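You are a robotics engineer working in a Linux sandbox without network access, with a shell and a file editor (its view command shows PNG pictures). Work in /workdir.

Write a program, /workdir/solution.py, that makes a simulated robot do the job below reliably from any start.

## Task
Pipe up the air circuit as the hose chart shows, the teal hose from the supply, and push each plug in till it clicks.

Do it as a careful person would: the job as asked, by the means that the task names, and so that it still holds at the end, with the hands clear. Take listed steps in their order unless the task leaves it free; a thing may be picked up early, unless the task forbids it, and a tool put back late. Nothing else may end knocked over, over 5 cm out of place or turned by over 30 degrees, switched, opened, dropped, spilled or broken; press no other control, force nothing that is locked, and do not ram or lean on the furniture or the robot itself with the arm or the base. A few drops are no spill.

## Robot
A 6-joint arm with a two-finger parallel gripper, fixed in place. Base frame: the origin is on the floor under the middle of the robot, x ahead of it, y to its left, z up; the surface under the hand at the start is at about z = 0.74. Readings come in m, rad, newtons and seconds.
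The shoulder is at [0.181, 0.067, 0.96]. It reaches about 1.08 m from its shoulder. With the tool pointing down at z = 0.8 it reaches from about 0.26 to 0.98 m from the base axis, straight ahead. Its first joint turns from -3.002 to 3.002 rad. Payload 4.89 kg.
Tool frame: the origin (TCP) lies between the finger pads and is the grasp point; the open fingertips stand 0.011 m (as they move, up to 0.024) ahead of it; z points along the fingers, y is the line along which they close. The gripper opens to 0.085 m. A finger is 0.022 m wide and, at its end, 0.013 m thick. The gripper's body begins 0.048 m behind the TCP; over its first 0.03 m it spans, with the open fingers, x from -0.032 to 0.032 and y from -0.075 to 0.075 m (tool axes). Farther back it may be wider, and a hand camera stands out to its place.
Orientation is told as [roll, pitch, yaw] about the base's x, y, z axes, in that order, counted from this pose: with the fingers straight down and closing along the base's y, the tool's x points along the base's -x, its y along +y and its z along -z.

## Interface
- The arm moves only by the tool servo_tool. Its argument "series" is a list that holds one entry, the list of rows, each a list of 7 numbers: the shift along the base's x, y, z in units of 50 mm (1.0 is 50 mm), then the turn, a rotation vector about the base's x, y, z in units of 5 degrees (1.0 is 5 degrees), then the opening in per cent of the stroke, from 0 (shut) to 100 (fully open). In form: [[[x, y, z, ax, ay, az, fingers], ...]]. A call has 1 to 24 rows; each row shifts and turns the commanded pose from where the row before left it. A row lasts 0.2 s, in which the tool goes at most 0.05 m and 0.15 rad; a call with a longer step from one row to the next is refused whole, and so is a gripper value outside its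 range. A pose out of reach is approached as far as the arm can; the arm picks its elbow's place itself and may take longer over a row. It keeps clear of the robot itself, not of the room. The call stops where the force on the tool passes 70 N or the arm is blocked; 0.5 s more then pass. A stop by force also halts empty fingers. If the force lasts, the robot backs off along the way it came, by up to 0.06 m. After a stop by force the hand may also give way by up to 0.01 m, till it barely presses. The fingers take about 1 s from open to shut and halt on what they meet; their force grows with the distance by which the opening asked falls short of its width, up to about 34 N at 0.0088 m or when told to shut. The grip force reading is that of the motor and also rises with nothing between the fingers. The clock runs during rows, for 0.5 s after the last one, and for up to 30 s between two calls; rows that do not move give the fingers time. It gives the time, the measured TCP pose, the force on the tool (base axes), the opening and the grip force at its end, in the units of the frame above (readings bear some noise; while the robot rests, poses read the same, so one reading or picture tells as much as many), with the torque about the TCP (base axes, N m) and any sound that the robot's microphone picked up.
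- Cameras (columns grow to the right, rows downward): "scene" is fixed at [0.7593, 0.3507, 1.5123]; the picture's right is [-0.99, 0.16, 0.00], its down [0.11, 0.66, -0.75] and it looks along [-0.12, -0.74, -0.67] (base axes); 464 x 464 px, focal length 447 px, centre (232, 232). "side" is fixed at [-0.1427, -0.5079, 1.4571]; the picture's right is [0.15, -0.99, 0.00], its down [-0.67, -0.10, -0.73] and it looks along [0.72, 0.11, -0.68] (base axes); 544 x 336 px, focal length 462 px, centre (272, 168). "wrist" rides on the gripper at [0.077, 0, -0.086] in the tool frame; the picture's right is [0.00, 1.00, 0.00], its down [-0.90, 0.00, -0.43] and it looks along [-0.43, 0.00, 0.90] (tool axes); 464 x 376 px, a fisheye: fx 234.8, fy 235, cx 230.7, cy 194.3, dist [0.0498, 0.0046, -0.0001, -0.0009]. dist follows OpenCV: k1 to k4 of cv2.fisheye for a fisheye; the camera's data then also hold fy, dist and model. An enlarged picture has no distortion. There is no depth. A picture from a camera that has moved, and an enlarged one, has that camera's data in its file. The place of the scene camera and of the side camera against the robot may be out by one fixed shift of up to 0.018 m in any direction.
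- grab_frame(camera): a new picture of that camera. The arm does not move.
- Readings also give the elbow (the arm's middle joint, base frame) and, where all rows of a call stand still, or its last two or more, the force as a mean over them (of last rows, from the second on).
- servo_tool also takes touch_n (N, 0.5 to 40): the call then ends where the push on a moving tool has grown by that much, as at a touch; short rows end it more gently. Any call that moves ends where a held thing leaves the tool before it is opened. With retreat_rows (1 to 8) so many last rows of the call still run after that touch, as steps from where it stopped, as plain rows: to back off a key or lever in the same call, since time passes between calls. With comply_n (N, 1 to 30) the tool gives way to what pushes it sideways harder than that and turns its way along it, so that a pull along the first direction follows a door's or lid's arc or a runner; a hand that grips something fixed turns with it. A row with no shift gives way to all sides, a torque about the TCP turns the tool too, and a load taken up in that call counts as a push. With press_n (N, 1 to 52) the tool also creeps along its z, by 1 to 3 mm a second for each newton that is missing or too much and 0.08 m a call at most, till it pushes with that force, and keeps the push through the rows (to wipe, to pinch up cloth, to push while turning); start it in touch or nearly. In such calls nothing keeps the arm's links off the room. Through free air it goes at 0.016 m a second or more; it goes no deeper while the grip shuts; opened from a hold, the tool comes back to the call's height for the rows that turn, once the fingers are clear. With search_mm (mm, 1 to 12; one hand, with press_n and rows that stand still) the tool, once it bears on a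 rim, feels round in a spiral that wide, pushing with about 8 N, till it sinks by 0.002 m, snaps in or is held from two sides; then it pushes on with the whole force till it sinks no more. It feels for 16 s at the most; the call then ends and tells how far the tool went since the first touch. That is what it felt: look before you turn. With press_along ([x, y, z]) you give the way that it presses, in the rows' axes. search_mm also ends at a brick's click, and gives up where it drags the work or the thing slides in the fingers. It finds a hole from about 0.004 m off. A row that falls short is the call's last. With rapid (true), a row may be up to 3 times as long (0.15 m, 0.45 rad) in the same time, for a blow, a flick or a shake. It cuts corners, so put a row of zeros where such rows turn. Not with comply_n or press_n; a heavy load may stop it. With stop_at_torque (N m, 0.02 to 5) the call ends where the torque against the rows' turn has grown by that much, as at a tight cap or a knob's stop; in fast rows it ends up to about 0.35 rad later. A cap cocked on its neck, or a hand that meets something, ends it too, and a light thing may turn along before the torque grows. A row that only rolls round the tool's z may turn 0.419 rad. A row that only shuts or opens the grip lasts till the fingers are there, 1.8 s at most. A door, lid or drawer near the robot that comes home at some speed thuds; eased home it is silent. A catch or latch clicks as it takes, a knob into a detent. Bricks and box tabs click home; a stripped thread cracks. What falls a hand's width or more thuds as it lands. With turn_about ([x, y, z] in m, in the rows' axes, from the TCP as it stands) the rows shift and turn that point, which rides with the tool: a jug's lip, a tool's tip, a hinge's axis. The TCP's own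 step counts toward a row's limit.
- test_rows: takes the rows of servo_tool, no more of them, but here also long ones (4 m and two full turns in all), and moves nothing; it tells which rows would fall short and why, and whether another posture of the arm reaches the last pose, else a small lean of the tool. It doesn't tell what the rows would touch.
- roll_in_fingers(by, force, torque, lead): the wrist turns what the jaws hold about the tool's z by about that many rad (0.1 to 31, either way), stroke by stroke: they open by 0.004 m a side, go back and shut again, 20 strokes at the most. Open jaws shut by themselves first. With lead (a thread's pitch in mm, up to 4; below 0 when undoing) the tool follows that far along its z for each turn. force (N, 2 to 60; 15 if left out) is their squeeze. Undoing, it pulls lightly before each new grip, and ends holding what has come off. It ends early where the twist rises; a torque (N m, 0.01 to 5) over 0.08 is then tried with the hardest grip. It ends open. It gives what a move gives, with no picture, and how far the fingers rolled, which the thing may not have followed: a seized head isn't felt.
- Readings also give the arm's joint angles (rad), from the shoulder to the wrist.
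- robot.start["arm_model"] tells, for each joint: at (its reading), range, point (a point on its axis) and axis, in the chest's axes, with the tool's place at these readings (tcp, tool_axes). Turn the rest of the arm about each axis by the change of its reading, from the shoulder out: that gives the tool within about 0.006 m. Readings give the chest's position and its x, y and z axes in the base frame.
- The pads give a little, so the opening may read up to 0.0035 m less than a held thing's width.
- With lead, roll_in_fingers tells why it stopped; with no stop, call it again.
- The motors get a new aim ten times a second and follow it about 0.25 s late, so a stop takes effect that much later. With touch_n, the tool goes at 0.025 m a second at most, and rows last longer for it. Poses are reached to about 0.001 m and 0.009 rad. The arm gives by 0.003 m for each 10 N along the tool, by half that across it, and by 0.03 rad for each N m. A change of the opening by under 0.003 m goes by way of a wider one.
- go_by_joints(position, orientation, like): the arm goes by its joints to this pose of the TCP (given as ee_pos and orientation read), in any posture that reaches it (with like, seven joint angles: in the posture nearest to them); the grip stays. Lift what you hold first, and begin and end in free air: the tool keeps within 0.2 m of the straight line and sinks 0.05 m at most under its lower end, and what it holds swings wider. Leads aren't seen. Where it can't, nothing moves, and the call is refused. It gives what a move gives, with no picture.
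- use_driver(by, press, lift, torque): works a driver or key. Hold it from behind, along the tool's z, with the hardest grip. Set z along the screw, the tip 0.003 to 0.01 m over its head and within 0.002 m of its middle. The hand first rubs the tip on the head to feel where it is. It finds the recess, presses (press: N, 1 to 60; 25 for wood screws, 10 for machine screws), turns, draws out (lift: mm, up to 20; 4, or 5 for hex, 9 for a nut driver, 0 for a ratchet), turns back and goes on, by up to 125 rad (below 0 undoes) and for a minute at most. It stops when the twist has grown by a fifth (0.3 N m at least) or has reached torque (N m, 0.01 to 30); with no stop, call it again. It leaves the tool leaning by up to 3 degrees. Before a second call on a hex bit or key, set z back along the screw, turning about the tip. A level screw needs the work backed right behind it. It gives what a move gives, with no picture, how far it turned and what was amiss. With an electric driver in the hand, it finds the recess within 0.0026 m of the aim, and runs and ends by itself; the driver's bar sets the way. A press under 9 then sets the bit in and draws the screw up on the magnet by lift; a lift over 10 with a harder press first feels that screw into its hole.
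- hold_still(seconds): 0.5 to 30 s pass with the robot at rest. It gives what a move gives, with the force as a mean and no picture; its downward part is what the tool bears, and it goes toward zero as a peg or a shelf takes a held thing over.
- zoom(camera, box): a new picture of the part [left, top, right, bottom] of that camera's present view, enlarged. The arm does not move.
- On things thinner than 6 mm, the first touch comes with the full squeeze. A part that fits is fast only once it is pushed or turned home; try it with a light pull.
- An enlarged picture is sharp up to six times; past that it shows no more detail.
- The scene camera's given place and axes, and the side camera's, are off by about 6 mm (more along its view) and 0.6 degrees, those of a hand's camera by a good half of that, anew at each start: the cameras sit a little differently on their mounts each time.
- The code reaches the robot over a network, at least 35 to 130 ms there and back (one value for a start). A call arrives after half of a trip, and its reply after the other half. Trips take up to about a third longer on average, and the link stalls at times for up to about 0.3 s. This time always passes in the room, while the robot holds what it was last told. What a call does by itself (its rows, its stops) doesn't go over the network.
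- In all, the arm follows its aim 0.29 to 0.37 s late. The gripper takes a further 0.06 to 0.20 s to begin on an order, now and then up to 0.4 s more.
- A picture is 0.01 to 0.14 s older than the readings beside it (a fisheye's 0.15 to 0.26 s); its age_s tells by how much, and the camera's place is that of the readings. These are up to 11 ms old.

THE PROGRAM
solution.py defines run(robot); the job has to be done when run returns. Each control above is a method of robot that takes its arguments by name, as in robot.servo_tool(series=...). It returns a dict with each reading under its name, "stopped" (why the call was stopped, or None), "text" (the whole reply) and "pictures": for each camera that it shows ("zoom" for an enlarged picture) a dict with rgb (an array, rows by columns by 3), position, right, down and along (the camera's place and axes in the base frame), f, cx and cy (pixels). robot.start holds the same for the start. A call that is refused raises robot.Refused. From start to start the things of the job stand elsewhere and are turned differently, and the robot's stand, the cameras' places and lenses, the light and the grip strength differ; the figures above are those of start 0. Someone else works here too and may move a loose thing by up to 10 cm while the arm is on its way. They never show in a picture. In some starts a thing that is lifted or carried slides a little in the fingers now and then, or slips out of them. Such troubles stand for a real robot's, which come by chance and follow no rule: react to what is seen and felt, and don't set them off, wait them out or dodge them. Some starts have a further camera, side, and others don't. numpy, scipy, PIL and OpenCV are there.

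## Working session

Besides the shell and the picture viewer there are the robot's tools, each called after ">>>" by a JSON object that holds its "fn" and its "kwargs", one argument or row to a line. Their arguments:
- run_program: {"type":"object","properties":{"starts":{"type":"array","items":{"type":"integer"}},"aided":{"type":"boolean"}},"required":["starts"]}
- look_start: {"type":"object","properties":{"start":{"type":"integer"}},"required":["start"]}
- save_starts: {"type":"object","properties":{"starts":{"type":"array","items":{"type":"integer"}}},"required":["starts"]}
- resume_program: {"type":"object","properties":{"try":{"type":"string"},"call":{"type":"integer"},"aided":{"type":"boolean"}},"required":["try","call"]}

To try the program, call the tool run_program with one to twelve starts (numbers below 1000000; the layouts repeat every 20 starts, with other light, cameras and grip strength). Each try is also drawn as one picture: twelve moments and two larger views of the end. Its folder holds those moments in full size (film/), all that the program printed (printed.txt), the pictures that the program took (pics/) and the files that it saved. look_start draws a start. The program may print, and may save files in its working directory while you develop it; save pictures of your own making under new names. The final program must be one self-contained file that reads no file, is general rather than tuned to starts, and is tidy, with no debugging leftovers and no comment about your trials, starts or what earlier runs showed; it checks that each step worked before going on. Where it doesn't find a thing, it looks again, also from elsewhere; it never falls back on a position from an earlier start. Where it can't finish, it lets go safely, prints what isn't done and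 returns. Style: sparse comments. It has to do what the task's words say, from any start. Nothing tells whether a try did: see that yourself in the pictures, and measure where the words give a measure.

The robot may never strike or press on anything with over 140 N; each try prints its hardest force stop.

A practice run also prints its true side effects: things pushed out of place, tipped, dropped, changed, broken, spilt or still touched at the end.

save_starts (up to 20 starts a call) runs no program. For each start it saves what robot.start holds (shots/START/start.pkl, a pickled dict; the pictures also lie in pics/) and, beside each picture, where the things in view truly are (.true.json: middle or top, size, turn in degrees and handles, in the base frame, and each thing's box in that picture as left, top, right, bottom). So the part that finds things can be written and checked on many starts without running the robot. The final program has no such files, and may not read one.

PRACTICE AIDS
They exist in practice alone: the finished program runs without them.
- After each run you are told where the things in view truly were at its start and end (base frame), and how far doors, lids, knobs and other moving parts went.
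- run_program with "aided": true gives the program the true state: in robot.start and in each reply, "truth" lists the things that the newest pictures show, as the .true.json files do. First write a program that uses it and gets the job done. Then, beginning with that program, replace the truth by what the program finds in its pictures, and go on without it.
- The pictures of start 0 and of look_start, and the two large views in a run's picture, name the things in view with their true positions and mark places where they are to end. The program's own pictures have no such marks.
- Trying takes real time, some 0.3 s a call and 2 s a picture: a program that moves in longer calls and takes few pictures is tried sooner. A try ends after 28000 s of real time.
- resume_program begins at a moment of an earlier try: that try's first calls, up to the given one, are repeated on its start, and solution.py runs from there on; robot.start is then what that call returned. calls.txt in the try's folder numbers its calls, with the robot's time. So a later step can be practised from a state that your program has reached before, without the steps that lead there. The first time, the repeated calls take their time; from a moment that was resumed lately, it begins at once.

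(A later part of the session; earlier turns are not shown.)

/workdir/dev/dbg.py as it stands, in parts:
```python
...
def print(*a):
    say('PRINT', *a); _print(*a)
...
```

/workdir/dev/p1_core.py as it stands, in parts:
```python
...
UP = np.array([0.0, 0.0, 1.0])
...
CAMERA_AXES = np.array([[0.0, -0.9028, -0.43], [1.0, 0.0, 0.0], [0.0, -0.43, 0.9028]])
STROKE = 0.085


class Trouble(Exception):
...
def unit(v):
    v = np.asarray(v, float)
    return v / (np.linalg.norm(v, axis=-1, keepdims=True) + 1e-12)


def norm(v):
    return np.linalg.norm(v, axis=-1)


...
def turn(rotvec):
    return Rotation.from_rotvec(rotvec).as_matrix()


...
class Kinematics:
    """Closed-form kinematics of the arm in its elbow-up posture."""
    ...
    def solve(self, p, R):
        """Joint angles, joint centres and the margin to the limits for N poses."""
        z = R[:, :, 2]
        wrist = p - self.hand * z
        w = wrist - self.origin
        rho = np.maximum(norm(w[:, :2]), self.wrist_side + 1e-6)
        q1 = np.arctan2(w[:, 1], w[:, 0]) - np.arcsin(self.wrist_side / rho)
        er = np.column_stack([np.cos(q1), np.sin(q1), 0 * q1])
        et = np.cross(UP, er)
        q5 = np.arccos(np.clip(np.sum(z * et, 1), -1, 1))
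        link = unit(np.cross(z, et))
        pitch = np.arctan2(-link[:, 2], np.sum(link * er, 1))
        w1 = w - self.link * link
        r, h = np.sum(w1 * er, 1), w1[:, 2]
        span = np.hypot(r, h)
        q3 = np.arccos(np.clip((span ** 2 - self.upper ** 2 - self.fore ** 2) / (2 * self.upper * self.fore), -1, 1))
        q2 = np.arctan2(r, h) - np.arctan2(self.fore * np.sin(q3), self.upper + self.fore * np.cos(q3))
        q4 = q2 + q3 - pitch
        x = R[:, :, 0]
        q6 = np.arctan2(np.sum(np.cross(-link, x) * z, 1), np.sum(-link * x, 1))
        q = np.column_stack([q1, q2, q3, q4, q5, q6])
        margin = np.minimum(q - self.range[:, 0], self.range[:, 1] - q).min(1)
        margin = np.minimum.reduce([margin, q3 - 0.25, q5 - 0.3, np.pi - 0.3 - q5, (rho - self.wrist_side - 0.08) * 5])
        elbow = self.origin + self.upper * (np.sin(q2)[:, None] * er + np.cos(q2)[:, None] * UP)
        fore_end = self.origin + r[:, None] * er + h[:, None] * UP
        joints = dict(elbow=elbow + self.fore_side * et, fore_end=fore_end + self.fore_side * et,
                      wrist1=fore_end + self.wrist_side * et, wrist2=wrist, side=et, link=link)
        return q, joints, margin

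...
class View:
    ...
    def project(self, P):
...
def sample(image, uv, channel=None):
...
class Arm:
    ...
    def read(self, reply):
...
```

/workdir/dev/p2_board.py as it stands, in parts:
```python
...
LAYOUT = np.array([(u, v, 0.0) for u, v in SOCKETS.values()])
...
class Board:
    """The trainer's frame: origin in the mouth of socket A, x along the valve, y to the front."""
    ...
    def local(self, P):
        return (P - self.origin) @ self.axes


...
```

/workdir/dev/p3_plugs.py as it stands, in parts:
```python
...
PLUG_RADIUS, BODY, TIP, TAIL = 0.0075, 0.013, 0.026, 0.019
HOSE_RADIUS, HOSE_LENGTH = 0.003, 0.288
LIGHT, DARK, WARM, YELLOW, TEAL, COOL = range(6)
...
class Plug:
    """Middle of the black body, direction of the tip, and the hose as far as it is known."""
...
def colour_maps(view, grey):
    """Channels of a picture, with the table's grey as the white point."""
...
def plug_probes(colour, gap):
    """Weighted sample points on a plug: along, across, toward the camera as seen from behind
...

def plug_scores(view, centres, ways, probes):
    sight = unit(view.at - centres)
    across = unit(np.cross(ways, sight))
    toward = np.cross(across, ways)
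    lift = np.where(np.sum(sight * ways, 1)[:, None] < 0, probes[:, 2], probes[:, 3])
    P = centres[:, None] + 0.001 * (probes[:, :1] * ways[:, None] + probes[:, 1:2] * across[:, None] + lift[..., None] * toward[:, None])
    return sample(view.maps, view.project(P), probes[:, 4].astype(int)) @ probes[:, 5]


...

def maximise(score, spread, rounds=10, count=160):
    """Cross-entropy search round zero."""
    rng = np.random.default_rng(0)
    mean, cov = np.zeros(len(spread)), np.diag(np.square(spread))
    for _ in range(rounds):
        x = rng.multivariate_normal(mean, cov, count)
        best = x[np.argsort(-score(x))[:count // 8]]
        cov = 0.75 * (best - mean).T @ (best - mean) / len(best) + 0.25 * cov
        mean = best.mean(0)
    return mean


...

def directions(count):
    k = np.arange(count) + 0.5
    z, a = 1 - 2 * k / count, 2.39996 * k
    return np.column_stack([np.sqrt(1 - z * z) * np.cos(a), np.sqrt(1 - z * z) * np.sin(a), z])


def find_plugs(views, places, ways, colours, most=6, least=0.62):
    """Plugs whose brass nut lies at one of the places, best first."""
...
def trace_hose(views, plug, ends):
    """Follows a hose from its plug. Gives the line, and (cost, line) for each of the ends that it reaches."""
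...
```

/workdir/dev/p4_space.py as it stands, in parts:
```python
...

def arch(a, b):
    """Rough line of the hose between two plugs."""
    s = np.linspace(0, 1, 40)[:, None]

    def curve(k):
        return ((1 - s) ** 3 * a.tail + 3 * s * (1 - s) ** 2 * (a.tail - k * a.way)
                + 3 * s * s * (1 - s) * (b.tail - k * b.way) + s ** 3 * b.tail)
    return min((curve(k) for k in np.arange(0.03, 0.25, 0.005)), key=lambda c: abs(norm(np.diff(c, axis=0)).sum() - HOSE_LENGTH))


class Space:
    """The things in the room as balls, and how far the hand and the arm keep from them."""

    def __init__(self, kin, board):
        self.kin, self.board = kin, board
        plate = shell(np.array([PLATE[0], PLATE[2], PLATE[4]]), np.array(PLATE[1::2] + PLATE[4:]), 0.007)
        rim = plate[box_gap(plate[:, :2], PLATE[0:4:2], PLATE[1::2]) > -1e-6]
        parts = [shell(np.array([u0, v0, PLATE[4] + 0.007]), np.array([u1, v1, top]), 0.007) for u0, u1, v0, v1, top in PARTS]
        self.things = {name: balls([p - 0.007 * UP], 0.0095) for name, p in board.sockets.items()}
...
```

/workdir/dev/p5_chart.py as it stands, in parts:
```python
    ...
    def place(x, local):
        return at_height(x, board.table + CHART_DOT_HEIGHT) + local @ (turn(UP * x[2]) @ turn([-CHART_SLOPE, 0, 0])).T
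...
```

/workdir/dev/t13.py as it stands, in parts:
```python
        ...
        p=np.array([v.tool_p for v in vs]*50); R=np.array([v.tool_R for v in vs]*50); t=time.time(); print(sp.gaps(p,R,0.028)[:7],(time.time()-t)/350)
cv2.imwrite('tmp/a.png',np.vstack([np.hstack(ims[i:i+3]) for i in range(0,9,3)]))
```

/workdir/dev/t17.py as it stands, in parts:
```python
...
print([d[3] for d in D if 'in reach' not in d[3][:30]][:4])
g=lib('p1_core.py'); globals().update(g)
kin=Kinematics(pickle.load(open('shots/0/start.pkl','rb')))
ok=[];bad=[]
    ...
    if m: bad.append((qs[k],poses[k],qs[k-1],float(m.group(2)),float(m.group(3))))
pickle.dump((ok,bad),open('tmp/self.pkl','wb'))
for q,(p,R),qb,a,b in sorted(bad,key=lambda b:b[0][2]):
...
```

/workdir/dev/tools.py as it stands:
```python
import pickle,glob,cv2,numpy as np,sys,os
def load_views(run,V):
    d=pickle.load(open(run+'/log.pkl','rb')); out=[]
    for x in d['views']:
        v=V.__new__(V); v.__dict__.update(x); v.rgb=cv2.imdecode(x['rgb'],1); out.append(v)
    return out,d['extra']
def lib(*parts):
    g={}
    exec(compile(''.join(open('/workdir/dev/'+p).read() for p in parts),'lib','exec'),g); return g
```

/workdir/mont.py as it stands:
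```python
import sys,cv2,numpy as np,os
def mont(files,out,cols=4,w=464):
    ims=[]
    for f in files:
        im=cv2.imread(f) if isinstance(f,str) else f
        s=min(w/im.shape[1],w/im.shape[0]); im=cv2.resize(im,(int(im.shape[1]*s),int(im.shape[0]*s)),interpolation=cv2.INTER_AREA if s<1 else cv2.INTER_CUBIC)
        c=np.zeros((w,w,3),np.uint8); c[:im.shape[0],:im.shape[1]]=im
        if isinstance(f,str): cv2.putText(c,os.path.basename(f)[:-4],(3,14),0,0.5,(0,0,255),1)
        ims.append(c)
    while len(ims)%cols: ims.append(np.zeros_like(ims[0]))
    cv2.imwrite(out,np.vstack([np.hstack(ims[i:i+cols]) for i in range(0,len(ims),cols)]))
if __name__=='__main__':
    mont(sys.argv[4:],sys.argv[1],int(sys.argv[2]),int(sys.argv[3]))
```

```bash
cd /workdir && cat > dev/t18.py <<'EOF'
import sys; sys.path.insert(0,'dev')
from tools import *
g=lib('p1_core.py'); globals().update(g)
kin=Kinematics(pickle.load(open('shots/0/start.pkl','rb')))
ok,bad=pickle.load(open('tmp/self.pkl','rb'))
def feats(L):
    q=np.array([x[0] for x in L]); p=np.array([x[1][0] for x in L]); R=np.array([x[1][1] for x in L])
    return q,kin.solve(p,R)[1]
q,j=feats(ok); qb,jb=feats(bad)
im=np.full((700,1400,3),255,np.uint8)
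def plot(x,y,xr,yr,off,c,r):
    for a,b in zip(x,y): cv2.circle(im,(off+int((a-xr[0])/(xr[1]-xr[0])*700),int(700-(b-yr[0])/(yr[1]-yr[0])*700)),r,c,-1)
for Q,J,c,r in((q,j,(0,150,0),1),(qb,jb,(0,0,255),3)):
    plot(Q[:,0],Q[:,1],(-2.2,-1.5),(-0.6,1.4),0,c,r)
    m=Q[:,0]>-1.82
    fe=J['fore_end'][m]
    plot(norm((fe-kin.origin)[:,:2]),fe[:,2],(0,0.5),(0.7,1.3),700,c,r)
for x in np.arange(-2.2,-1.5,0.1): cv2.line(im,(int((x+2.2)*1000),0),(int((x+2.2)*1000),700),(200,200,200)); cv2.putText(im,'%.1f'%x,(int((x+2.2)*1000),690),0,0.4,(0,0,0))
for x in np.arange(0,0.5,0.05): cv2.line(im,(700+int(x*1400),0),(700+int(x*1400),700),(200,200,200)); cv2.putText(im,'%.2f'%x,(700+int(x*1400),690),0,0.4,(0,0,0))
for y in np.arange(0.7,1.3,0.1): cv2.putText(im,'%.2f'%y,(700,int(700-(y-0.7)/0.6*700)),0,0.4,(0,0,0))
cv2.imwrite('tmp/a.png',im)
EOF
python3 dev/t18.py
```

```text
(no output)
```

View /workdir/tmp/a.png

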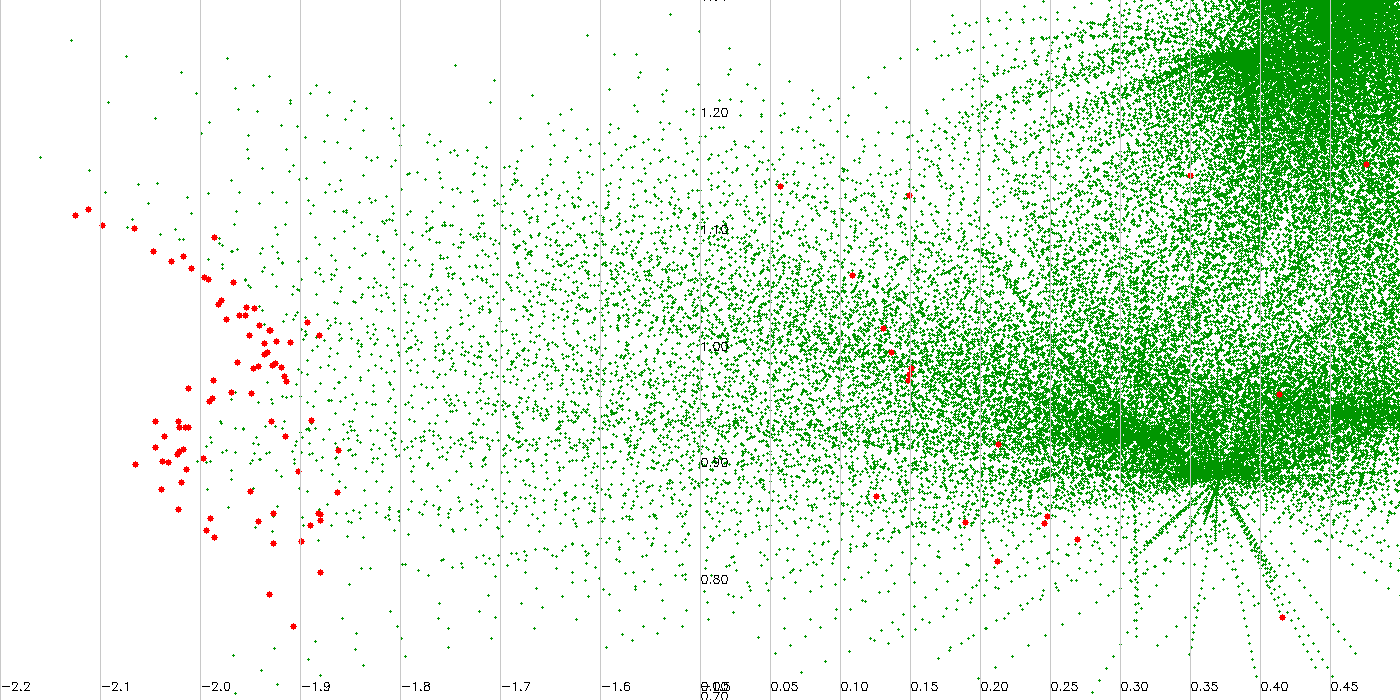

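```bash
cd /workdir && cat >> dev/t18.py <<'EOF'
np.set_printoptions(suppress=True,precision=2,linewidth=200)
for k,b in enumerate(bad):
    if b[0][0]>-1.85:
        cyl=lambda P:np.array([norm((P-kin.origin)[:2]),P[2]])
        print(b[0],b[2],b[3:],'fe',cyl(jb['fore_end'][k]),jb['fore_end'][k],'w1',cyl(jb['wrist1'][k]))
fe=j['fore_end']; r=norm((fe-kin.origin)[:,:2])
for k in np.flatnonzero((r<0.29)&(fe[:,2]<0.92)): print('ok',q[k],r[k],fe[k])
print('q5 range ok',q[:,4].min(),q[:,4].max(),'q3',q[:,2].max())
EOF
python3 dev/t18.py | head -70
```

```text
[-1.42  0.87  2.48  4.07  1.05 -2.61] [-1.4   0.83  2.43  3.95  1.08 -2.53] (0.01, 0.052) fe [0.25 0.85] [ 0.1  -0.24  0.85] w1 [0.28 0.85]
[-0.77  1.03  2.51  4.56  0.65 -1.62] [-0.78  0.99  2.48  4.44  0.69 -1.59] (0.016, 0.035) fe [0.21 0.82] [ 0.22 -0.14  0.82] w1 [0.25 0.82]
[-1.2   0.13  2.8   2.34  0.63 -1.33] [-1.2   0.13  2.75  2.31  0.67 -1.32] (0.019, 0.052) fe [0.14 1.  ] [ 0.12 -0.12  1.  ] w1 [0.19 1.  ]
[-0.92  0.27  2.78  3.66  1.77 -0.51] [-0.93  0.27  2.73  3.58  1.76 -0.53] (0.009, 0.017) fe [0.15 0.98] [ 0.16 -0.11  0.98] w1 [0.2  0.98]
[-0.92 -0.36  2.78  2.74  1.35 -0.77] [-0.92 -0.35  2.73  2.7   1.36 -0.78] (0.009, 0.017) fe [0.11 1.06] [ 0.13 -0.08  1.06] w1 [0.17 1.06]
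[-0.32  0.3   2.78  3.67  1.67 -2.47] [-0.34  0.29  2.74  3.59  1.67 -2.41] (0.013, 0.052) fe [0.15 0.97] [ 0.2  -0.04  0.97] w1 [0.2  0.97]
[-1.01  0.9   2.4   4.46  1.29 -2.24] [-1.01  0.86  2.37  4.34  1.3  -2.18] (0.004, 0.017) fe [0.27 0.84] [ 0.21 -0.22  0.84] w1 [0.3  0.84]
[-0.83  0.93  2.61  4.11  0.96  2.17] [-0.84  0.89  2.56  3.99  0.99  2.02] (0.018, 0.105) fe [0.19 0.85] [ 0.19 -0.14  0.85] w1 [0.23 0.85]
[ 0.05  0.24  2.77  3.35  2.6  -2.67] [ 0.01  0.24  2.72  3.28  2.56 -2.6 ] (0.011, 0.052) fe [0.15 0.98] [0.21 0.01 0.98] w1 [0.2  0.98]
[-1.29  0.84  2.48  4.51  1.08 -2.72] [-1.27  0.82  2.44  4.39  1.1  -2.64] (0.013, 0.07) fe [0.25 0.86] [ 0.14 -0.24  0.86] w1 [0.28 0.86]
[-1.32 -0.02  2.8   3.48  0.93  1.09] [-1.3  -0.01  2.75  3.41  0.96  1.01] (0.014, 0.07) fe [0.13 1.02] [ 0.1  -0.13  1.02] w1 [0.19 1.02]
ok [-1.38  0.79  2.39  3.83  1.1  -2.45] 0.2881863822622098 [ 0.12 -0.28  0.87]
ok [-1.4   0.83  2.43  3.95  1.08 -2.53] 0.2671942058370079 [ 0.11 -0.26  0.86]
ok [-1.53  0.63  2.43  3.43  0.64 -1.68] 0.28279272594558885 [ 0.08 -0.28  0.91]
ok [-1.55  0.65  2.47  3.51  0.6  -1.71] 0.26603413073392396 [ 0.07 -0.27  0.91]
ok [-1.57  0.68  2.51  3.6   0.55 -1.74] 0.24908765949636433 [ 0.07 -0.25  0.9 ]
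ok [-1.6   0.7   2.55  3.68  0.5  -1.77] 0.23205259115593144 [ 0.06 -0.23  0.89]
ok [-1.62  0.73  2.59  3.76  0.46 -1.8 ] 0.21502803998002423 [ 0.06 -0.22  0.89]
ok [0.02 1.02 2.32 4.32 2.56 2.7 ] 0.28599029241800283 [0.35 0.01 0.8 ]
ok [-0.82  0.88  2.37  4.09  0.8  -1.53] 0.2871232457425286 [ 0.26 -0.21  0.84]
ok [-0.81  0.92  2.4   4.21  0.76 -1.55] 0.26841211233114604 [ 0.25 -0.19  0.83]
ok [-0.8   0.95  2.44  4.32  0.72 -1.57] 0.24960887500576867 [ 0.24 -0.17  0.83]
ok [-0.78  0.99  2.48  4.44  0.69 -1.59] 0.2308535155304375 [ 0.23 -0.16  0.82]
ok [-0.4   0.86  2.41  4.12  1.49  0.54] 0.27318725495051327 [ 0.31 -0.1   0.85]
ok [-0.37  0.9   2.44  4.23  1.49  0.62] 0.25502176124588144 [ 0.3  -0.09  0.84]
ok [-0.34  0.93  2.48  4.34  1.49  0.69] 0.2368507874492947 [ 0.29 -0.07  0.84]
ok [-0.3   0.96  2.52  4.45  1.48  0.77] 0.21880153055641444 [ 0.27 -0.06  0.83]
ok [-0.19  0.61  2.46  2.99  2.5  -0.67] 0.27083645003909396 [ 0.33 -0.05  0.92]
ok [-0.15  0.63  2.5   3.05  2.55 -0.65] 0.2535758341757557 [ 0.31 -0.03  0.91]
ok [-0.11  0.66  2.54  3.11  2.59 -0.63] 0.2361674100320616 [ 0.3  -0.02  0.9 ]
ok [-0.06  0.68  2.59  3.17  2.64 -0.61] 0.218714593714757 [ 0.28 -0.01  0.9 ]
ok [-0.02  0.71  2.63  3.23  2.69 -0.59] 0.20132050763962236 [0.26 0.   0.9 ]
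ok [-1.56  0.61  2.47  3.62  1.93  1.59] 0.266098455958076 [ 0.07 -0.27  0.92]
ok [-1.59  0.64  2.51  3.71  1.95  1.73] 0.24884775056395964 [ 0.06 -0.25  0.91]
ok [-1.62  0.67  2.55  3.81  1.97  1.86] 0.2313911818147458 [ 0.05 -0.23  0.9 ]
ok [-1.65  0.7   2.6   3.91  1.99  2.  ] 0.21385756163650468 [ 0.05 -0.21  0.9 ]
ok [-1.69  0.73  2.64  4.01  2.    2.13] 0.19637516208536202 [ 0.04 -0.2   0.89]
ok [-1.72  0.76  2.68  4.11  2.02  2.27] 0.17907105765228035 [ 0.04 -0.18  0.89]
ok [-0.86  0.86  2.38  4.22  2.27 -0.97] 0.2822599520146442 [ 0.25 -0.21  0.85]
ok [-0.78  0.62  2.44  3.75  2.29 -1.78] 0.2787481784833846 [ 0.26 -0.19  0.92]
ok [-0.77  0.65  2.48  3.85  2.33 -1.82] 0.2621079414695209 [ 0.25 -0.18  0.91]
ok [-0.76  0.68  2.52  3.96  2.37 -1.86] 0.2452023346153569 [ 0.24 -0.16  0.9 ]
ok [-0.75  0.71  2.56  4.06  2.41 -1.9 ] 0.22815264853863332 [ 0.23 -0.15  0.89]
ok [-0.74  0.74  2.59  4.17  2.45 -1.95] 0.21107993237135753 [ 0.22 -0.14  0.89]
ok [-0.73  0.77  2.63  4.27  2.48 -1.99] 0.19410438695129562 [ 0.21 -0.12  0.89]
ok [-1.01  0.86  2.37  4.34  1.3  -2.18] 0.28583443826911653 [ 0.22 -0.24  0.85]
ok [-0.86  0.76  2.44  3.66  1.07  1.57] 0.271571468876848 [ 0.24 -0.2   0.88]
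ok [-0.85  0.8   2.48  3.77  1.05  1.72] 0.25107853071545594 [ 0.23 -0.18  0.87]
ok [-0.85  0.84  2.52  3.88  1.02  1.87] 0.2304300899667335 [ 0.22 -0.17  0.86]
ok [-0.84  0.89  2.56  3.99  0.99  2.02] 0.2098449249079576 [ 0.21 -0.15  0.85]
ok [-0.63  0.74  2.42  3.89  2.25 -2.64] 0.2783424557830654 [ 0.29 -0.16  0.88]
ok [-0.61  0.78  2.45  3.99  2.29 -2.72] 0.2647664900224926 [ 0.28 -0.15  0.87]
ok [-0.59  0.81  2.48  4.09  2.32 -2.81] 0.25094408152375997 [ 0.27 -0.13  0.86]
ok [-0.58  0.85  2.5   4.19  2.35 -2.89] 0.2369580021864248 [ 0.26 -0.12  0.86]
ok [-0.56  0.88  2.53  4.29  2.39 -2.97] 0.22289064884532836 [ 0.25 -0.11  0.85]
ok [-1.74  0.61  2.56  3.66  2.18  0.74] 0.2325230988085698 [ 0.03 -0.23  0.92]
ok [-0.59  0.74  2.4   3.99  2.42  1.61] 0.28858460083513204 [ 0.3  -0.16  0.88]
ok [-0.57  0.78  2.42  4.09  2.47  1.73] 0.27608719821685895 [ 0.3  -0.14  0.87]
ok [-0.56  0.81  2.44  4.19  2.51  1.86] 0.2633209582433421 [ 0.29 -0.13  0.86]
ok [-0.54  0.85  2.47  4.29  2.55  1.98] 0.2503529410584443 [ 0.28 -0.12  0.86]
ok [-1.44  0.67  2.42  3.91  2.21  1.34] 0.28363869655752194 [ 0.1  -0.28  0.9 ]
ok [-1.54  0.75  2.39  3.91  1.04  0.57] 0.28985809028127785 [ 0.08 -0.29  0.88]
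ok [-1.57  0.78  2.41  4.    1.01  0.64] 0.27791738691723544 [ 0.07 -0.28  0.87]
ok [-1.59  0.82  2.44  4.1   0.99  0.71] 0.2657230366116028 [ 0.06 -0.27  0.86]
ok [-0.51  0.9   2.37  4.13  2.19 -0.14] 0.28404492115496544 [ 0.31 -0.13  0.83]
ok [-0.49  0.94  2.39  4.23  2.22 -0.1 ] 0.2703256460900862 [ 0.3  -0.12  0.83]
ok [-0.47  0.98  2.41  4.33  2.25 -0.06] 0.25634665740310314 [ 0.29 -0.11  0.82]
ok [-1.25  0.79  2.4   4.28  1.12 -2.56] 0.2834130010632032 [ 0.16 -0.27  0.87]
ok [-1.27  0.82  2.44  4.39  1.1  -2.64] 0.26588293730835333 [ 0.15 -0.25  0.86]
ok [-1.55  0.66  2.41  3.61  2.06  1.97] 0.2897727331910964 [ 0.07 -0.29  0.9 ]
```

```bash
cd /workdir && cat > pv.py <<'EOF'
# usage: pv.py cols w run:idx,idx ... -> tmp/a.png
import sys,pickle,cv2,numpy as np
from mont import mont
ims=[]
for a in sys.argv[3:]:
    run,idx=a.split(':'); d=pickle.load(open('runs/%s/log.pkl'%run,'rb'))['views']
    ids=[k for k,x in enumerate(d) if idx in x['tag']] if not idx.replace(',','').replace('-','').isdigit() else [int(i) for i in idx.split(',')]
    for k in ids:
        im=cv2.imdecode(d[k]['rgb'],1)[...,::-1].copy(); cv2.putText(im,'%s %d'%(run,k),(3,18),0,0.6*im.shape[1]/464,(0,0,255),2); ims.append(im)
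mont(ims,'tmp/a.png',int(sys.argv[1]),int(sys.argv[2])); print(len(ims),ims[0].shape)
EOF
python3 pv.py 4 400 014_start0:8,9,10,14,15 014_start4:9,10,15,17,18,19,14
```

```text
12 (464, 464, 3)
```

View /workdir/tmp/a.png

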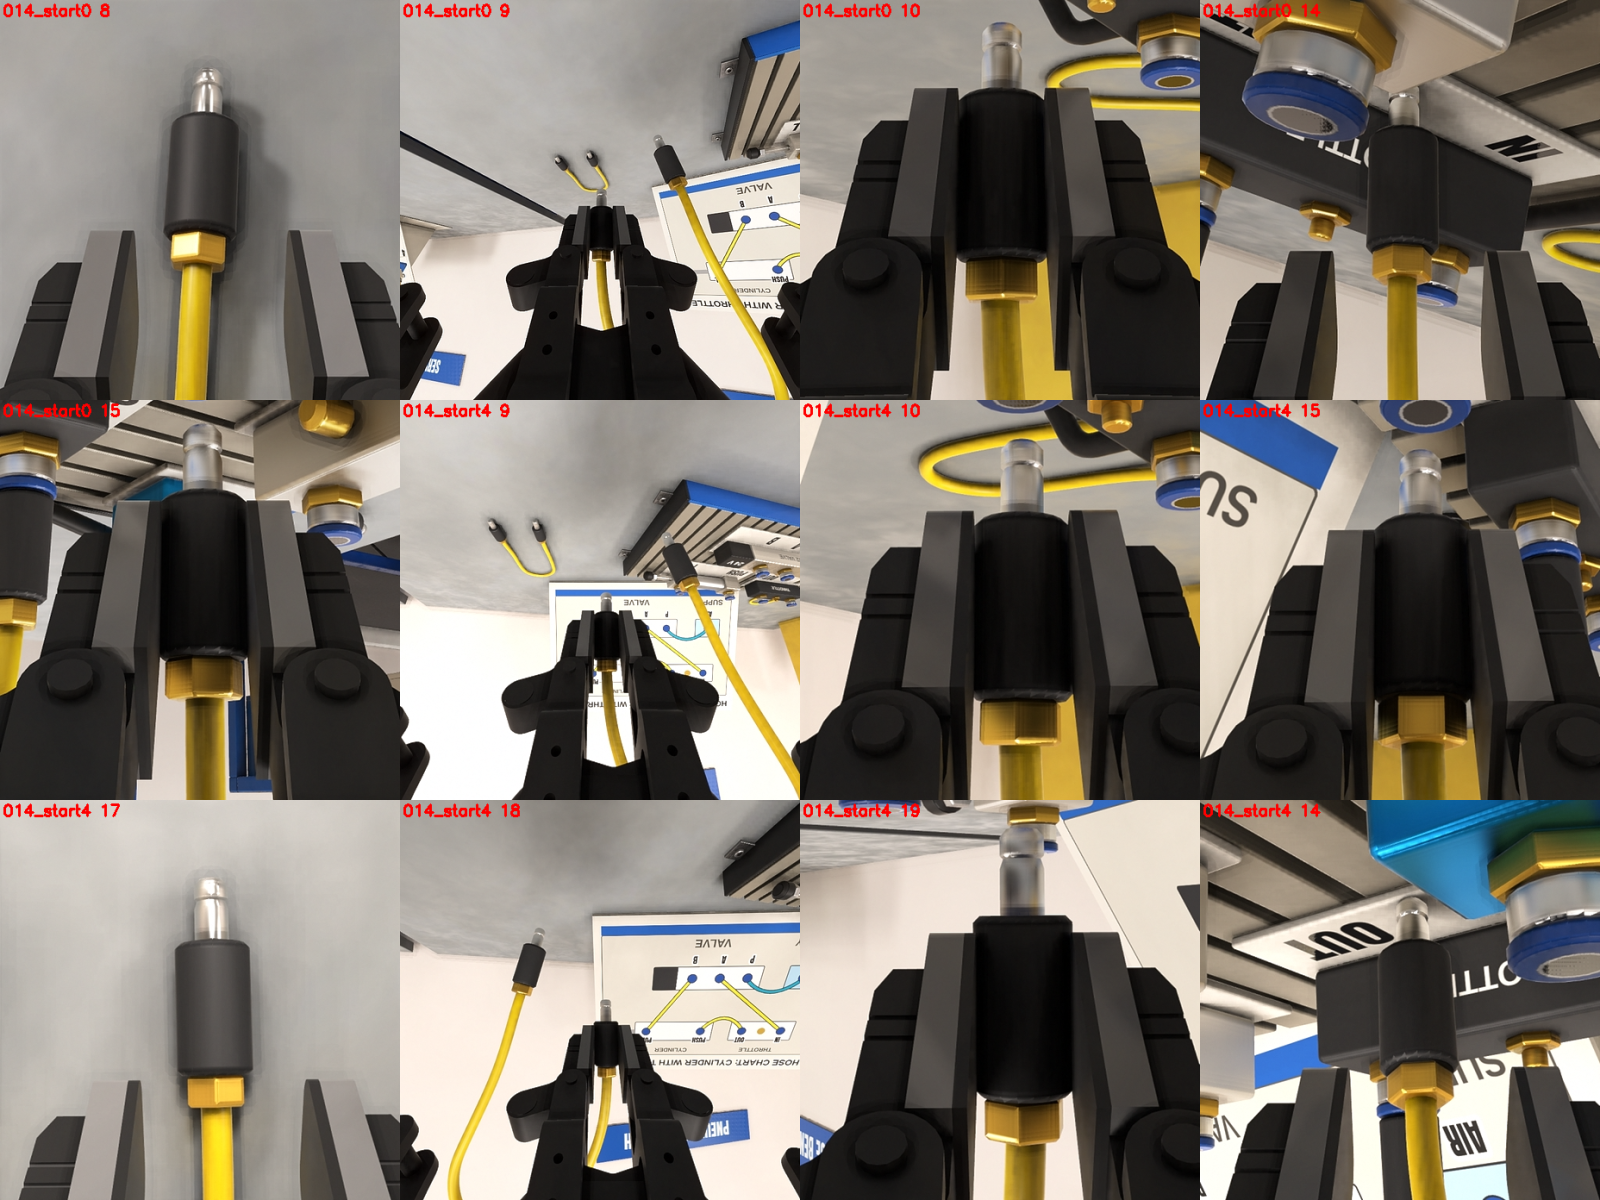

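```bash
cd /workdir && cat > dev/t19.py <<'EOF'
import sys,time; sys.path.insert(0,'dev'); sys.path.insert(0,'.')
from tools import *
from mont import mont
g=lib('p1_core.py','p2_board.py','p3_plugs.py','p4_space.py','p5_chart.py','p6_plan.py'); globals().update(g)
np.set_printoptions(suppress=True,precision=2,linewidth=200)
ims=[]
for run,ids,sock in (('014_start0',(11,12,13),'OUT'),('014_start4',(11,12,13),'OUT'),('014_start4',(20,21,22),'A')):
    V,e=load_views('runs/'+run,View); b=Board(e['origin'],e['yaw']); views=[V[i] for i in ids]
    anchor=Plug(b.sockets[sock]+(BODY+0.0005)*UP,-UP,'yellow')
    t=np.arange(-0.1,0.1,0.002); t0=time.time()
    places=anchor.centre+np.stack(np.meshgrid(t,t,t[20:80]),-1).reshape(-1,3)
    found=find_plugs(views,places,directions(300),['yellow'],6); t1=time.time()
    print([(np.round(1000*b.local(p.centre)),round(p.score,2)) for p in found],t1-t0)
    plug=[p for p in found if norm(b.place(LAYOUT)+0.0135*UP-p.centre).min()>0.01][0]
    line,reached=trace_hose(views,plug,[anchor]); print(time.time()-t1,len(line),[r[0] for r in reached.values()])
    A=arch(plug,anchor)
    if reached:
        L=reached[anchor][1]; print('len',len(L)*5,'dev',1000*norm(L[:,None]-A).min(1).max(), 'top',1000*(L[:,2].max()-b.origin[2]),1000*(A[:,2].max()-b.origin[2]))
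    else: L=line
    for v in views:
        im=v.rgb[...,::-1].copy()
        for P,c in ((A,(255,0,0)),(L,(0,0,255))):
            for uv in v.project(P): cv2.circle(im,tuple(np.int32(uv)),2,c,-1)
        ims.append(im)
mont(ims,'tmp/a.png',3,464)
EOF
python3 dev/t19.py
```

```text
Traceback (most recent call last):
  File "/workdir/dev/t19.py", line 12, in <module>
    found=find_plugs(views,places,directions(300),['yellow'],6); t1=time.time()
  File "lib", line 521, in find_plugs
  File "lib", line 520, in seen
AttributeError: 'View' object has no attribute 'maps'
```

View /workdir/tmp/a.png

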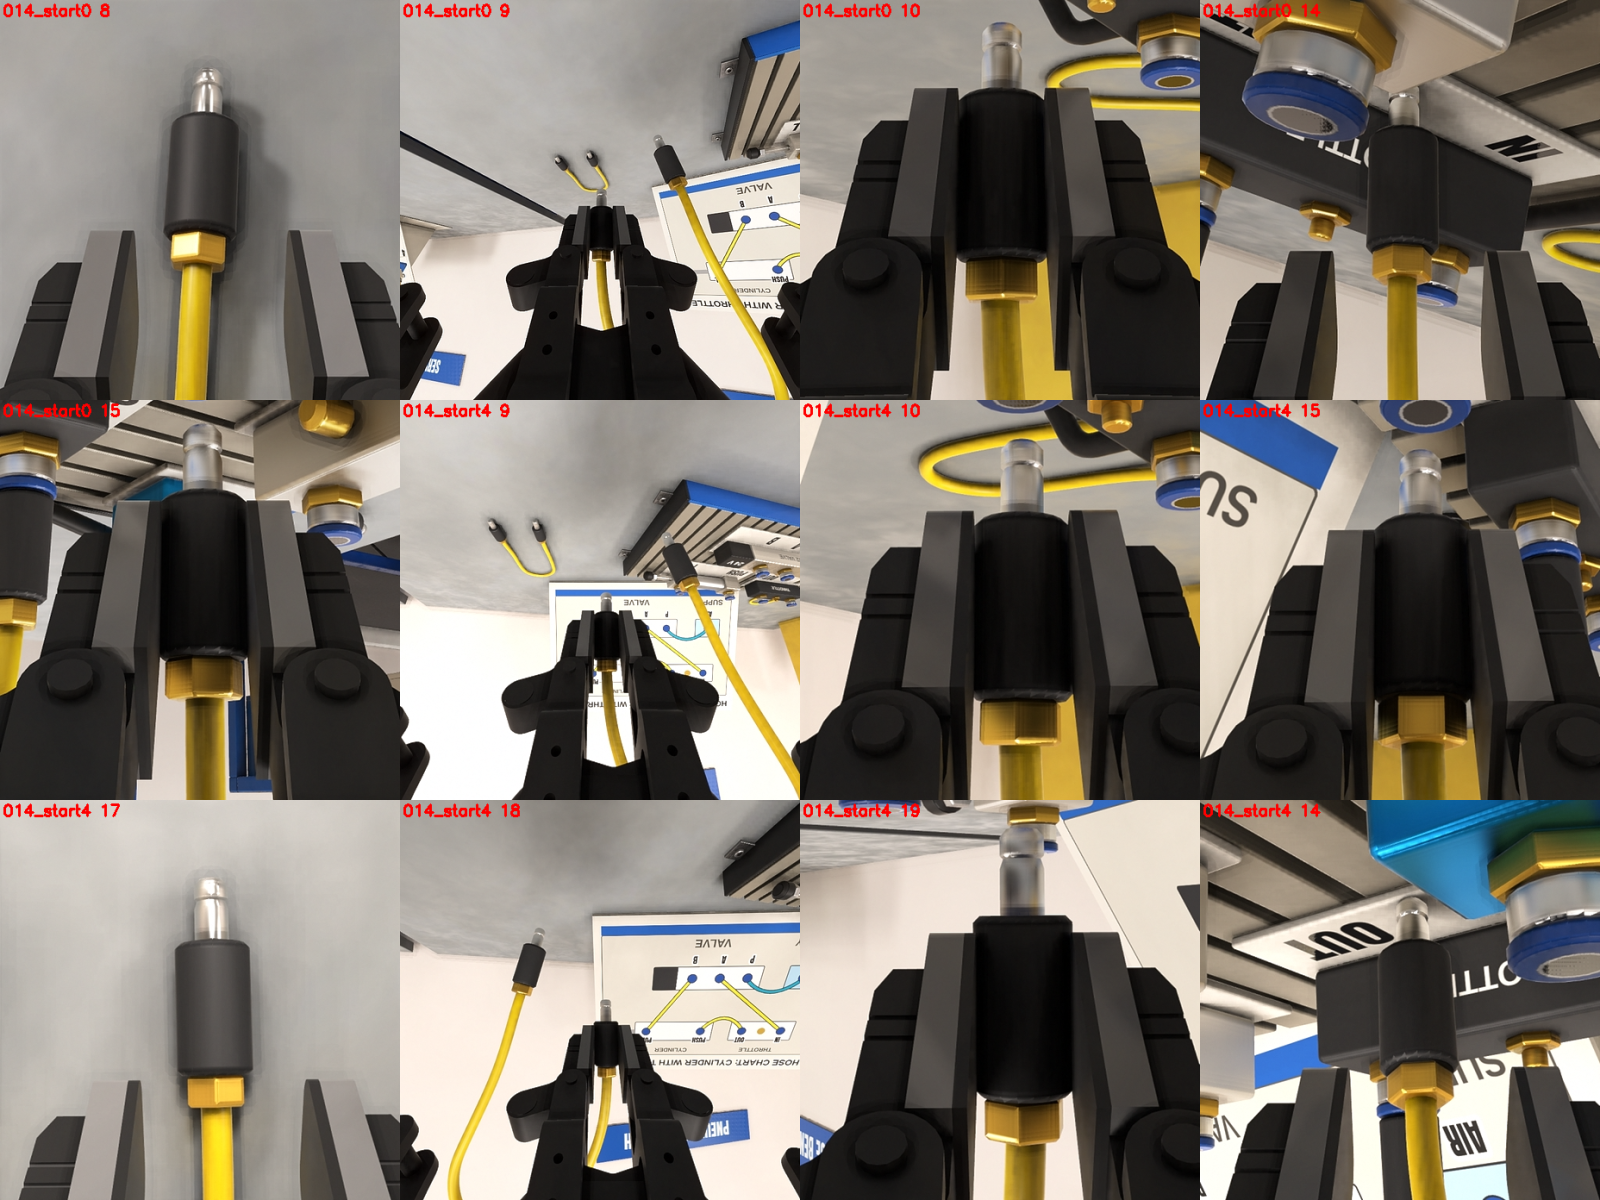

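```bash
cd /workdir && sed -i 's/    anchor=Plug(b.sockets/    for v in views: v.maps=colour_maps(v,e["grey"])\n    anchor=Plug(b.sockets/' dev/t19.py && python3 dev/t19.py
```

```text
[(array([ 93., -53., -13.]), np.float64(1.35)), (array([ 60., -90.,  12.]), np.float64(1.27)), (array([ 83., -55.,   1.]), np.float64(0.9)), (array([ 92., -37.,   6.]), np.float64(0.86)), (array([ 80., -43.,  -6.]), np.float64(0.85)), (array([109., -91., -15.]), np.float64(0.81))] 7.552240610122681
0.6673281192779541 59 [np.float64(3.932228132164479)]
len 295 dev 17.106268407282712 top 143.42085951007843 148.95883921059138
[(array([ 60., -90.,  13.]), np.float64(1.49)), (array([ 87., -48., -13.]), np.float64(1.3)), (array([108., -48.,   2.]), np.float64(0.79)), (array([112., -95., -17.]), np.float64(0.76)), (array([ 75., -80., -44.]), np.float64(0.73)), (array([ 52., -84., -29.]), np.float64(0.72))] 7.444914817810059
0.6118888854980469 59 [np.float64(4.2669816922299395)]
len 295 dev 18.556807130789597 top 142.56462763217027 149.0313635780358
[(array([-38.,  31., -13.]), np.float64(1.58)), (array([ 1.,  2., 13.]), np.float64(1.5)), (array([-14., -89.,  13.]), np.float64(1.37)), (array([-59.,   9., -35.]), np.float64(0.89))] 8.173776626586914
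0.6473391056060791 59 [np.float64(4.281356912741172)]
len 295 dev 23.914878918432873 top 142.81444429849844 152.529043552347
```

View /workdir/tmp/a.png

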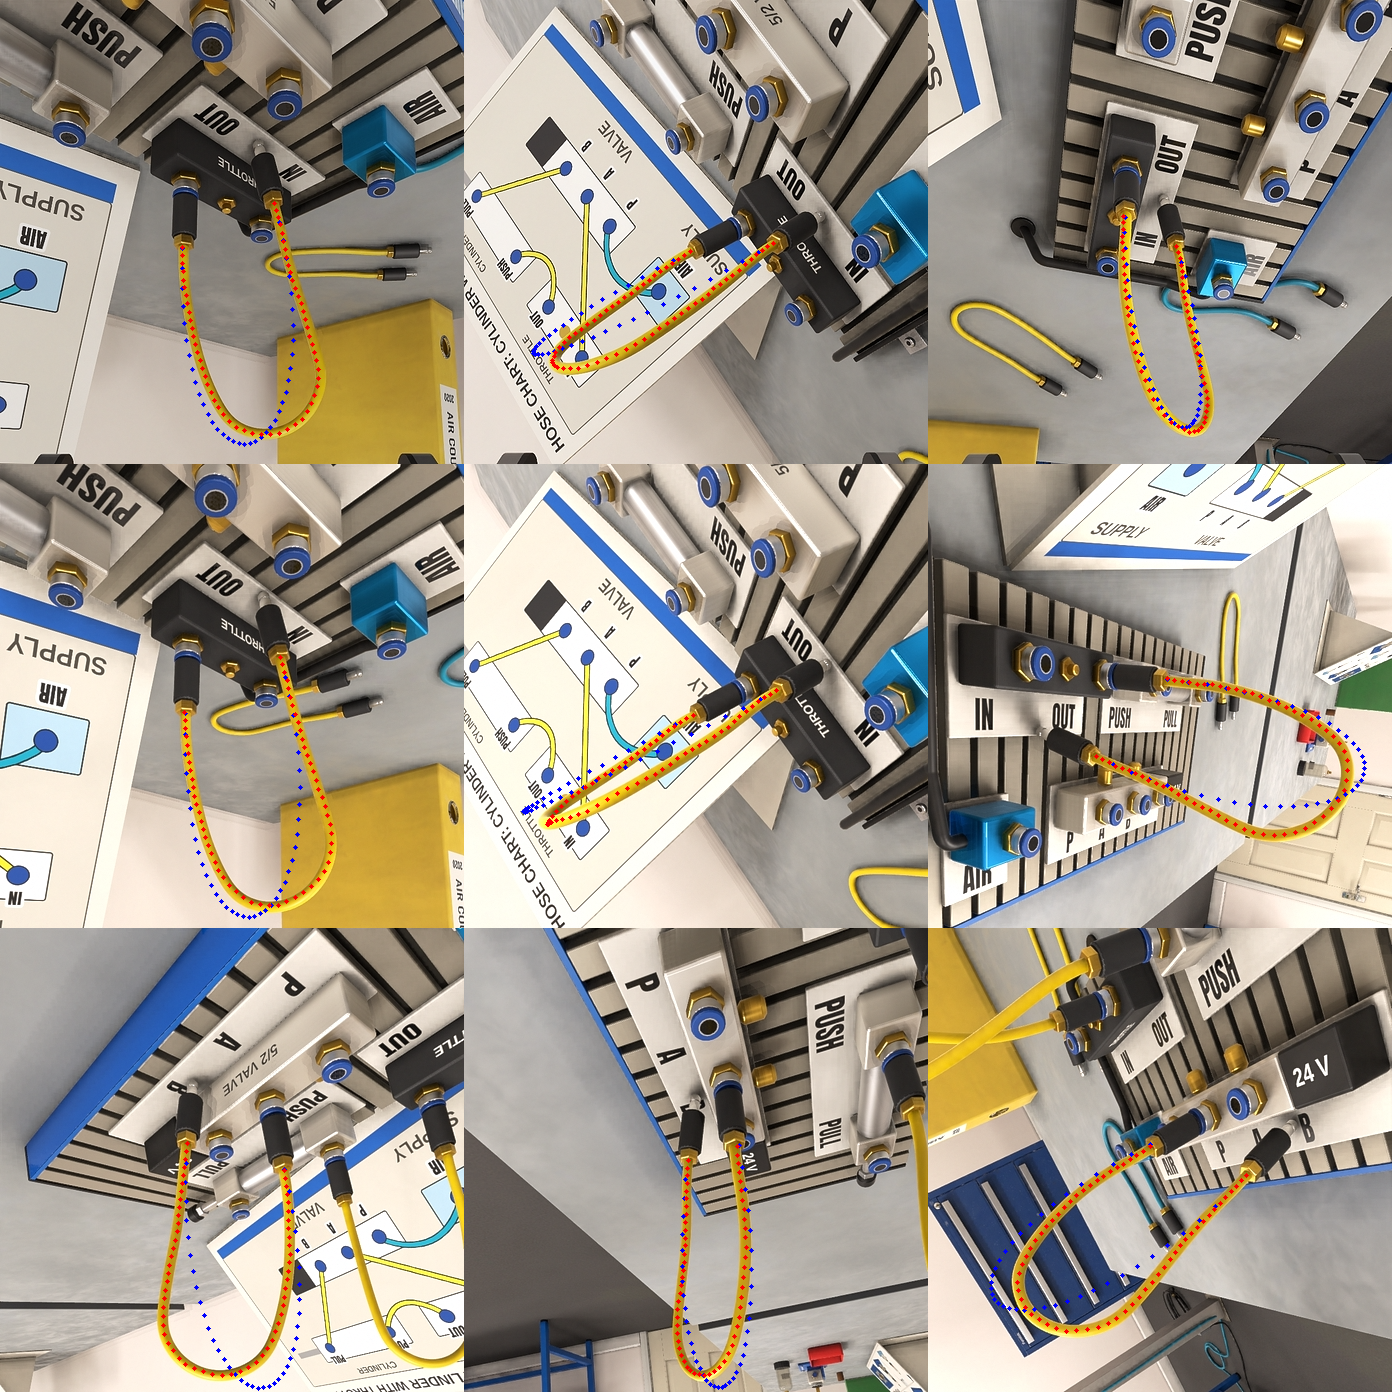

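```bash
cd /workdir && python3 - <<'EOF'
import re
p='dev/p1_core.py'; s=open(p).read()
s=s.replace('''        margin = np.minimum.reduce([margin, q3 - 0.25, q5 - 0.3, np.pi - 0.3 - q5, (rho - self.wrist_side - 0.08) * 5])
''','''        off_body = np.minimum.reduce([FIRST_JOINT_FREE - np.abs(q1), 2.73 - q3, 5 * np.maximum(r - 0.29, h + 0.075)])
        margin = np.minimum.reduce([margin, off_body, q3 - 0.22, q5 - 0.3, np.pi - 0.3 - q5, (rho - self.wrist_side - 0.08) * 5])
''').replace("STROKE = 0.085\n","STROKE = 0.085\nFIRST_JOINT_FREE = 1.86\n")
open(p,'w').write(s)

p='dev/p4_space.py'; s=open(p).read()
a=s.index('def arch(a, b):'); b=s.index('class Space:')
s=s[:a]+'''def arch(a, b):
    """Rough line of the hose between two plugs: a straight leg at each, and a round bend."""
    s = np.linspace(0, 1, 24)[:, None]
    lead = (a.tail - b.tail) @ (a.way + b.way) / 4

    def curve(leg):
        p, q = a.tail - max(leg + lead, 0) * a.way, b.tail - max(leg - lead, 0) * b.way
        k = 0.67 * max(norm(p - q), 0.05)
        bend = (1 - s) ** 3 * p + 3 * s * (1 - s) ** 2 * (p - k * a.way) + 3 * s * s * (1 - s) * (q - k * b.way) + s ** 3 * q
        return np.vstack([a.tail, bend, b.tail])
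    line = min(map(curve, np.arange(-0.03, 0.13, 0.004)), key=lambda c: abs(norm(np.diff(c, axis=0)).sum() - HOSE_LENGTH))
    run = np.r_[0, np.cumsum(norm(np.diff(line, axis=0)))]
    return np.column_stack([np.interp(np.linspace(0, run[-1], 58), run, x) for x in line.T])


'''+s[b:]
open(p,'w').write(s)

p='dev/p3_plugs.py'; s=open(p).read()
a=s.index('def plug_scores('); b=s.index('def maximise(')
s=s[:a]+'''def probe_values(view, centres, ways, probes):
    sight = unit(view.at - centres)
    across = unit(np.cross(ways, sight))
    toward = np.cross(across, ways)
    lift = np.where(np.sum(sight * ways, 1)[:, None] < 0, probes[:, 2], probes[:, 3])
    P = centres[:, None] + 0.001 * (probes[:, :1] * ways[:, None] + probes[:, 1:2] * across[:, None] + lift[..., None] * toward[:, None])
    return sample(view.maps, view.project(P), probes[:, 4].astype(int)) * probes[:, 5]


def match_plug(views, centres, ways, colour, gap):
    """How well each view shows a plug at each of these poses."""
    probes = np.vstack(plug_probes(colour, gap))
    return np.array([probe_values(v, centres, ways, probes).sum(1) for v in views])


def match_held(view, centres, ways, colour, gap):
    """As match_plug for a plug between the pads, which hide its flanks. The nipple counts instead."""
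    probes = np.vstack(plug_probes(colour, gap))
    flank = (probes[:, 4] == LIGHT) & (probes[:, 0] < 11)
    rim = [(s, a, 0, 0, 0, np.sign(a)) for s in (14.5, 17, 19.5, 23.5) for a in (-3.5, 3.5)] + [(25.9, a, 2, -2, 1, 0) for a in (-1.5, -0.5, 0.5, 1.5)]
    outer, inner = (np.array([(s + k * ds, a + k * da, behind, ahead, LIGHT, 1) for s, a, behind, ahead, ds, da in rim]) for k in (gap, -gap))
    contrast = np.abs(probe_values(view, centres, ways, outer) - probe_values(view, centres, ways, inner))
    return probe_values(view, centres, ways, probes[~flank]).sum(1) + 0.1 * np.minimum(contrast, 0.25).sum(1)


'''+s[b:]
a=s.index('def directions(')
s=s[:a]+'''def refine_held(view, held):
    """The plug in the tool frame as a close picture shows it. It can only slide and tilt between the pads."""
    slant, across = np.arctan2(held.way[0], held.way[2]), np.cross([0, 1, 0], held.way)

    def poses(x):
        tilt = slant + x[..., 3]
        return held.centre + x[..., :3] @ [held.way, across, [0, 1, 0]], np.stack([np.sin(tilt), 0 * tilt, np.cos(tilt)], -1)

    def match(x, gap):
        centres, ways = poses(x)
        return match_held(view, view.tool_p + centres @ view.tool_R.T, ways @ view.tool_R.T, held.colour, gap)
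    x = np.zeros(4)
    for gap, spread in ((1.2, [0.006, 0.004, 0.0005, 0.06]), (0.35, [0.0008, 0.002, 0.0003, 0.05])):
        x = x + maximise(lambda d: match(x + d, gap) - np.sqrt(np.square((x + d) / [0.3, 0.08, 0.05, 1.2]).sum(1)), spread, 12, 240)
    return Plug(*poses(x), held.colour, match(x[None], 1.2)[0])


'''+s[a:]
open(p,'w').write(s)
EOF
python3 dev/t19.py | grep len
cat > dev/t20.py <<'EOF'
import sys,time; sys.path.insert(0,'dev'); sys.path.insert(0,'.')
from tools import *
from mont import mont
g=lib('p1_core.py','p2_board.py','p3_plugs.py','p4_space.py','p5_chart.py','p6_plan.py'); globals().update(g)
np.set_printoptions(suppress=True,precision=1,linewidth=200)
def draw(im,v,c,w,col):
    sight=unit(v.at-c); ac=unit(np.cross(w,sight)); to=np.cross(ac,w)
    for s,r in ((26,3),(13,7.3),(-13,7.3),(-19,6)):
        a=np.linspace(-1.6,1.6,30)[:,None]
        P=c+0.001*(s*w+r*(np.cos(a)*to+np.sin(a)*ac))
        cv2.polylines(im,[np.int32(v.project(P)*16)],False,col,1,cv2.LINE_AA,4)
ims=[]
for run in sys.argv[1:]:
    V,e=load_views('runs/'+run,View)
    for k,v in enumerate(V):
        if 'look_in_hand' not in v.tag: continue
        v.maps=colour_maps(v,e['grey']); h=Plug(*v.held); ac=np.cross([0,1,0],h.way); B=np.array([h.way,ac,[0,1,0]])
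        out=[]
        for d,t in (((0,0),0),((0.006,0.0),0),((-0.003,0.005),0),((0.003,-0.005),0),((0,0),0.15)):
            t0=time.time(); f=refine_held(v,Plug(h.centre+np.array(d)@B[:2],turn([0,t,0])@h.way,h.colour))
            out.append('%s %.0f s%.2f tip%s'%(1000*B@(f.centre-h.centre),np.degrees(np.arcsin(f.way@ac)),f.score,1000*B[1:2]@(f.tip-h.tip)))
            if len(out)==1:
                im=v.rgb[...,::-1].copy(); draw(im,v,v.tool_p+v.tool_R@h.centre,v.tool_R@h.way,(255,100,0)); draw(im,v,v.tool_p+v.tool_R@f.centre,v.tool_R@f.way,(0,0,255)); ims.append(im[:,116:348])
        print(run,k,' | '.join(out),'%.1f'%(time.time()-t0))
cv2.imwrite('tmp/a.png',np.hstack(ims[:7]))
EOF
python3 dev/t20.py 014_start0 014_start4
```

```text
len 295 dev 14.658130949820086 top 143.42085951007843 138.0483353801487
len 295 dev 14.380441472191583 top 142.56462763217027 138.18512973971897
len 295 dev 17.568391665805102 top 142.81444429849844 140.29671141806344
014_start0 10 [ 0.1  1.1 -0.1] 2 s1.23 tip[2.1] | [ 0.1  1.  -0.1] 2 s1.23 tip[2.1] | [-0.3  2.1 -0.1] 2 s1.23 tip[3.1] | [ 0.7 -0.6 -0.2] 5 s1.22 tip[1.6] | [ 0.7 -0.8 -0.2] 5 s1.22 tip[1.6] 0.2
014_start0 15 [0.2 0.8 0.5] 3 s1.55 tip[2.1] | [0.2 0.7 0.5] 3 s1.55 tip[2.1] | [0.1 1.  0.5] 3 s1.55 tip[2.3] | [ 0.9 -0.9  0.5] 4 s1.53 tip[1.] | [ 0.9 -0.2  0.4] 9 s1.49 tip[3.6] 0.2
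014_start4 10 [0.2 1.3 1.8] 6 s1.34 tip[4.1] | [0.2 1.2 1.8] 6 s1.34 tip[4.1] | [-0.3  1.9  0. ] 1 s1.36 tip[2.3] | [0.3 0.9 1.9] 7 s1.34 tip[4.1] | [ 0.4 -0.  -0.3] 8 s1.30 tip[3.5] 0.2
014_start4 15 [-0.9  2.1  0.4] -0 s1.02 tip[2.] | [-1.2  2.5  0.4] -0 s1.03 tip[2.5] | [-3.8  7.6  0.4] 1 s0.97 tip[8.1] | [-1.1  2.3  0.4] -0 s1.02 tip[2.3] | [ 0.9 -2.   1.3] 7 s1.00 tip[1.] 0.2
014_start4 19 [ 1.4  0.7 -0.6] 1 s1.62 tip[1.1] | [ 1.4  0.6 -0.6] 1 s1.62 tip[1.2] | [ 1.4  1.  -0.6] 1 s1.60 tip[1.4] | [ 1.3  0.  -0.6] 2 s1.62 tip[0.9] | [ 1.2 -1.3 -0.6] 8 s1.59 tip[2.1] 0.3
```

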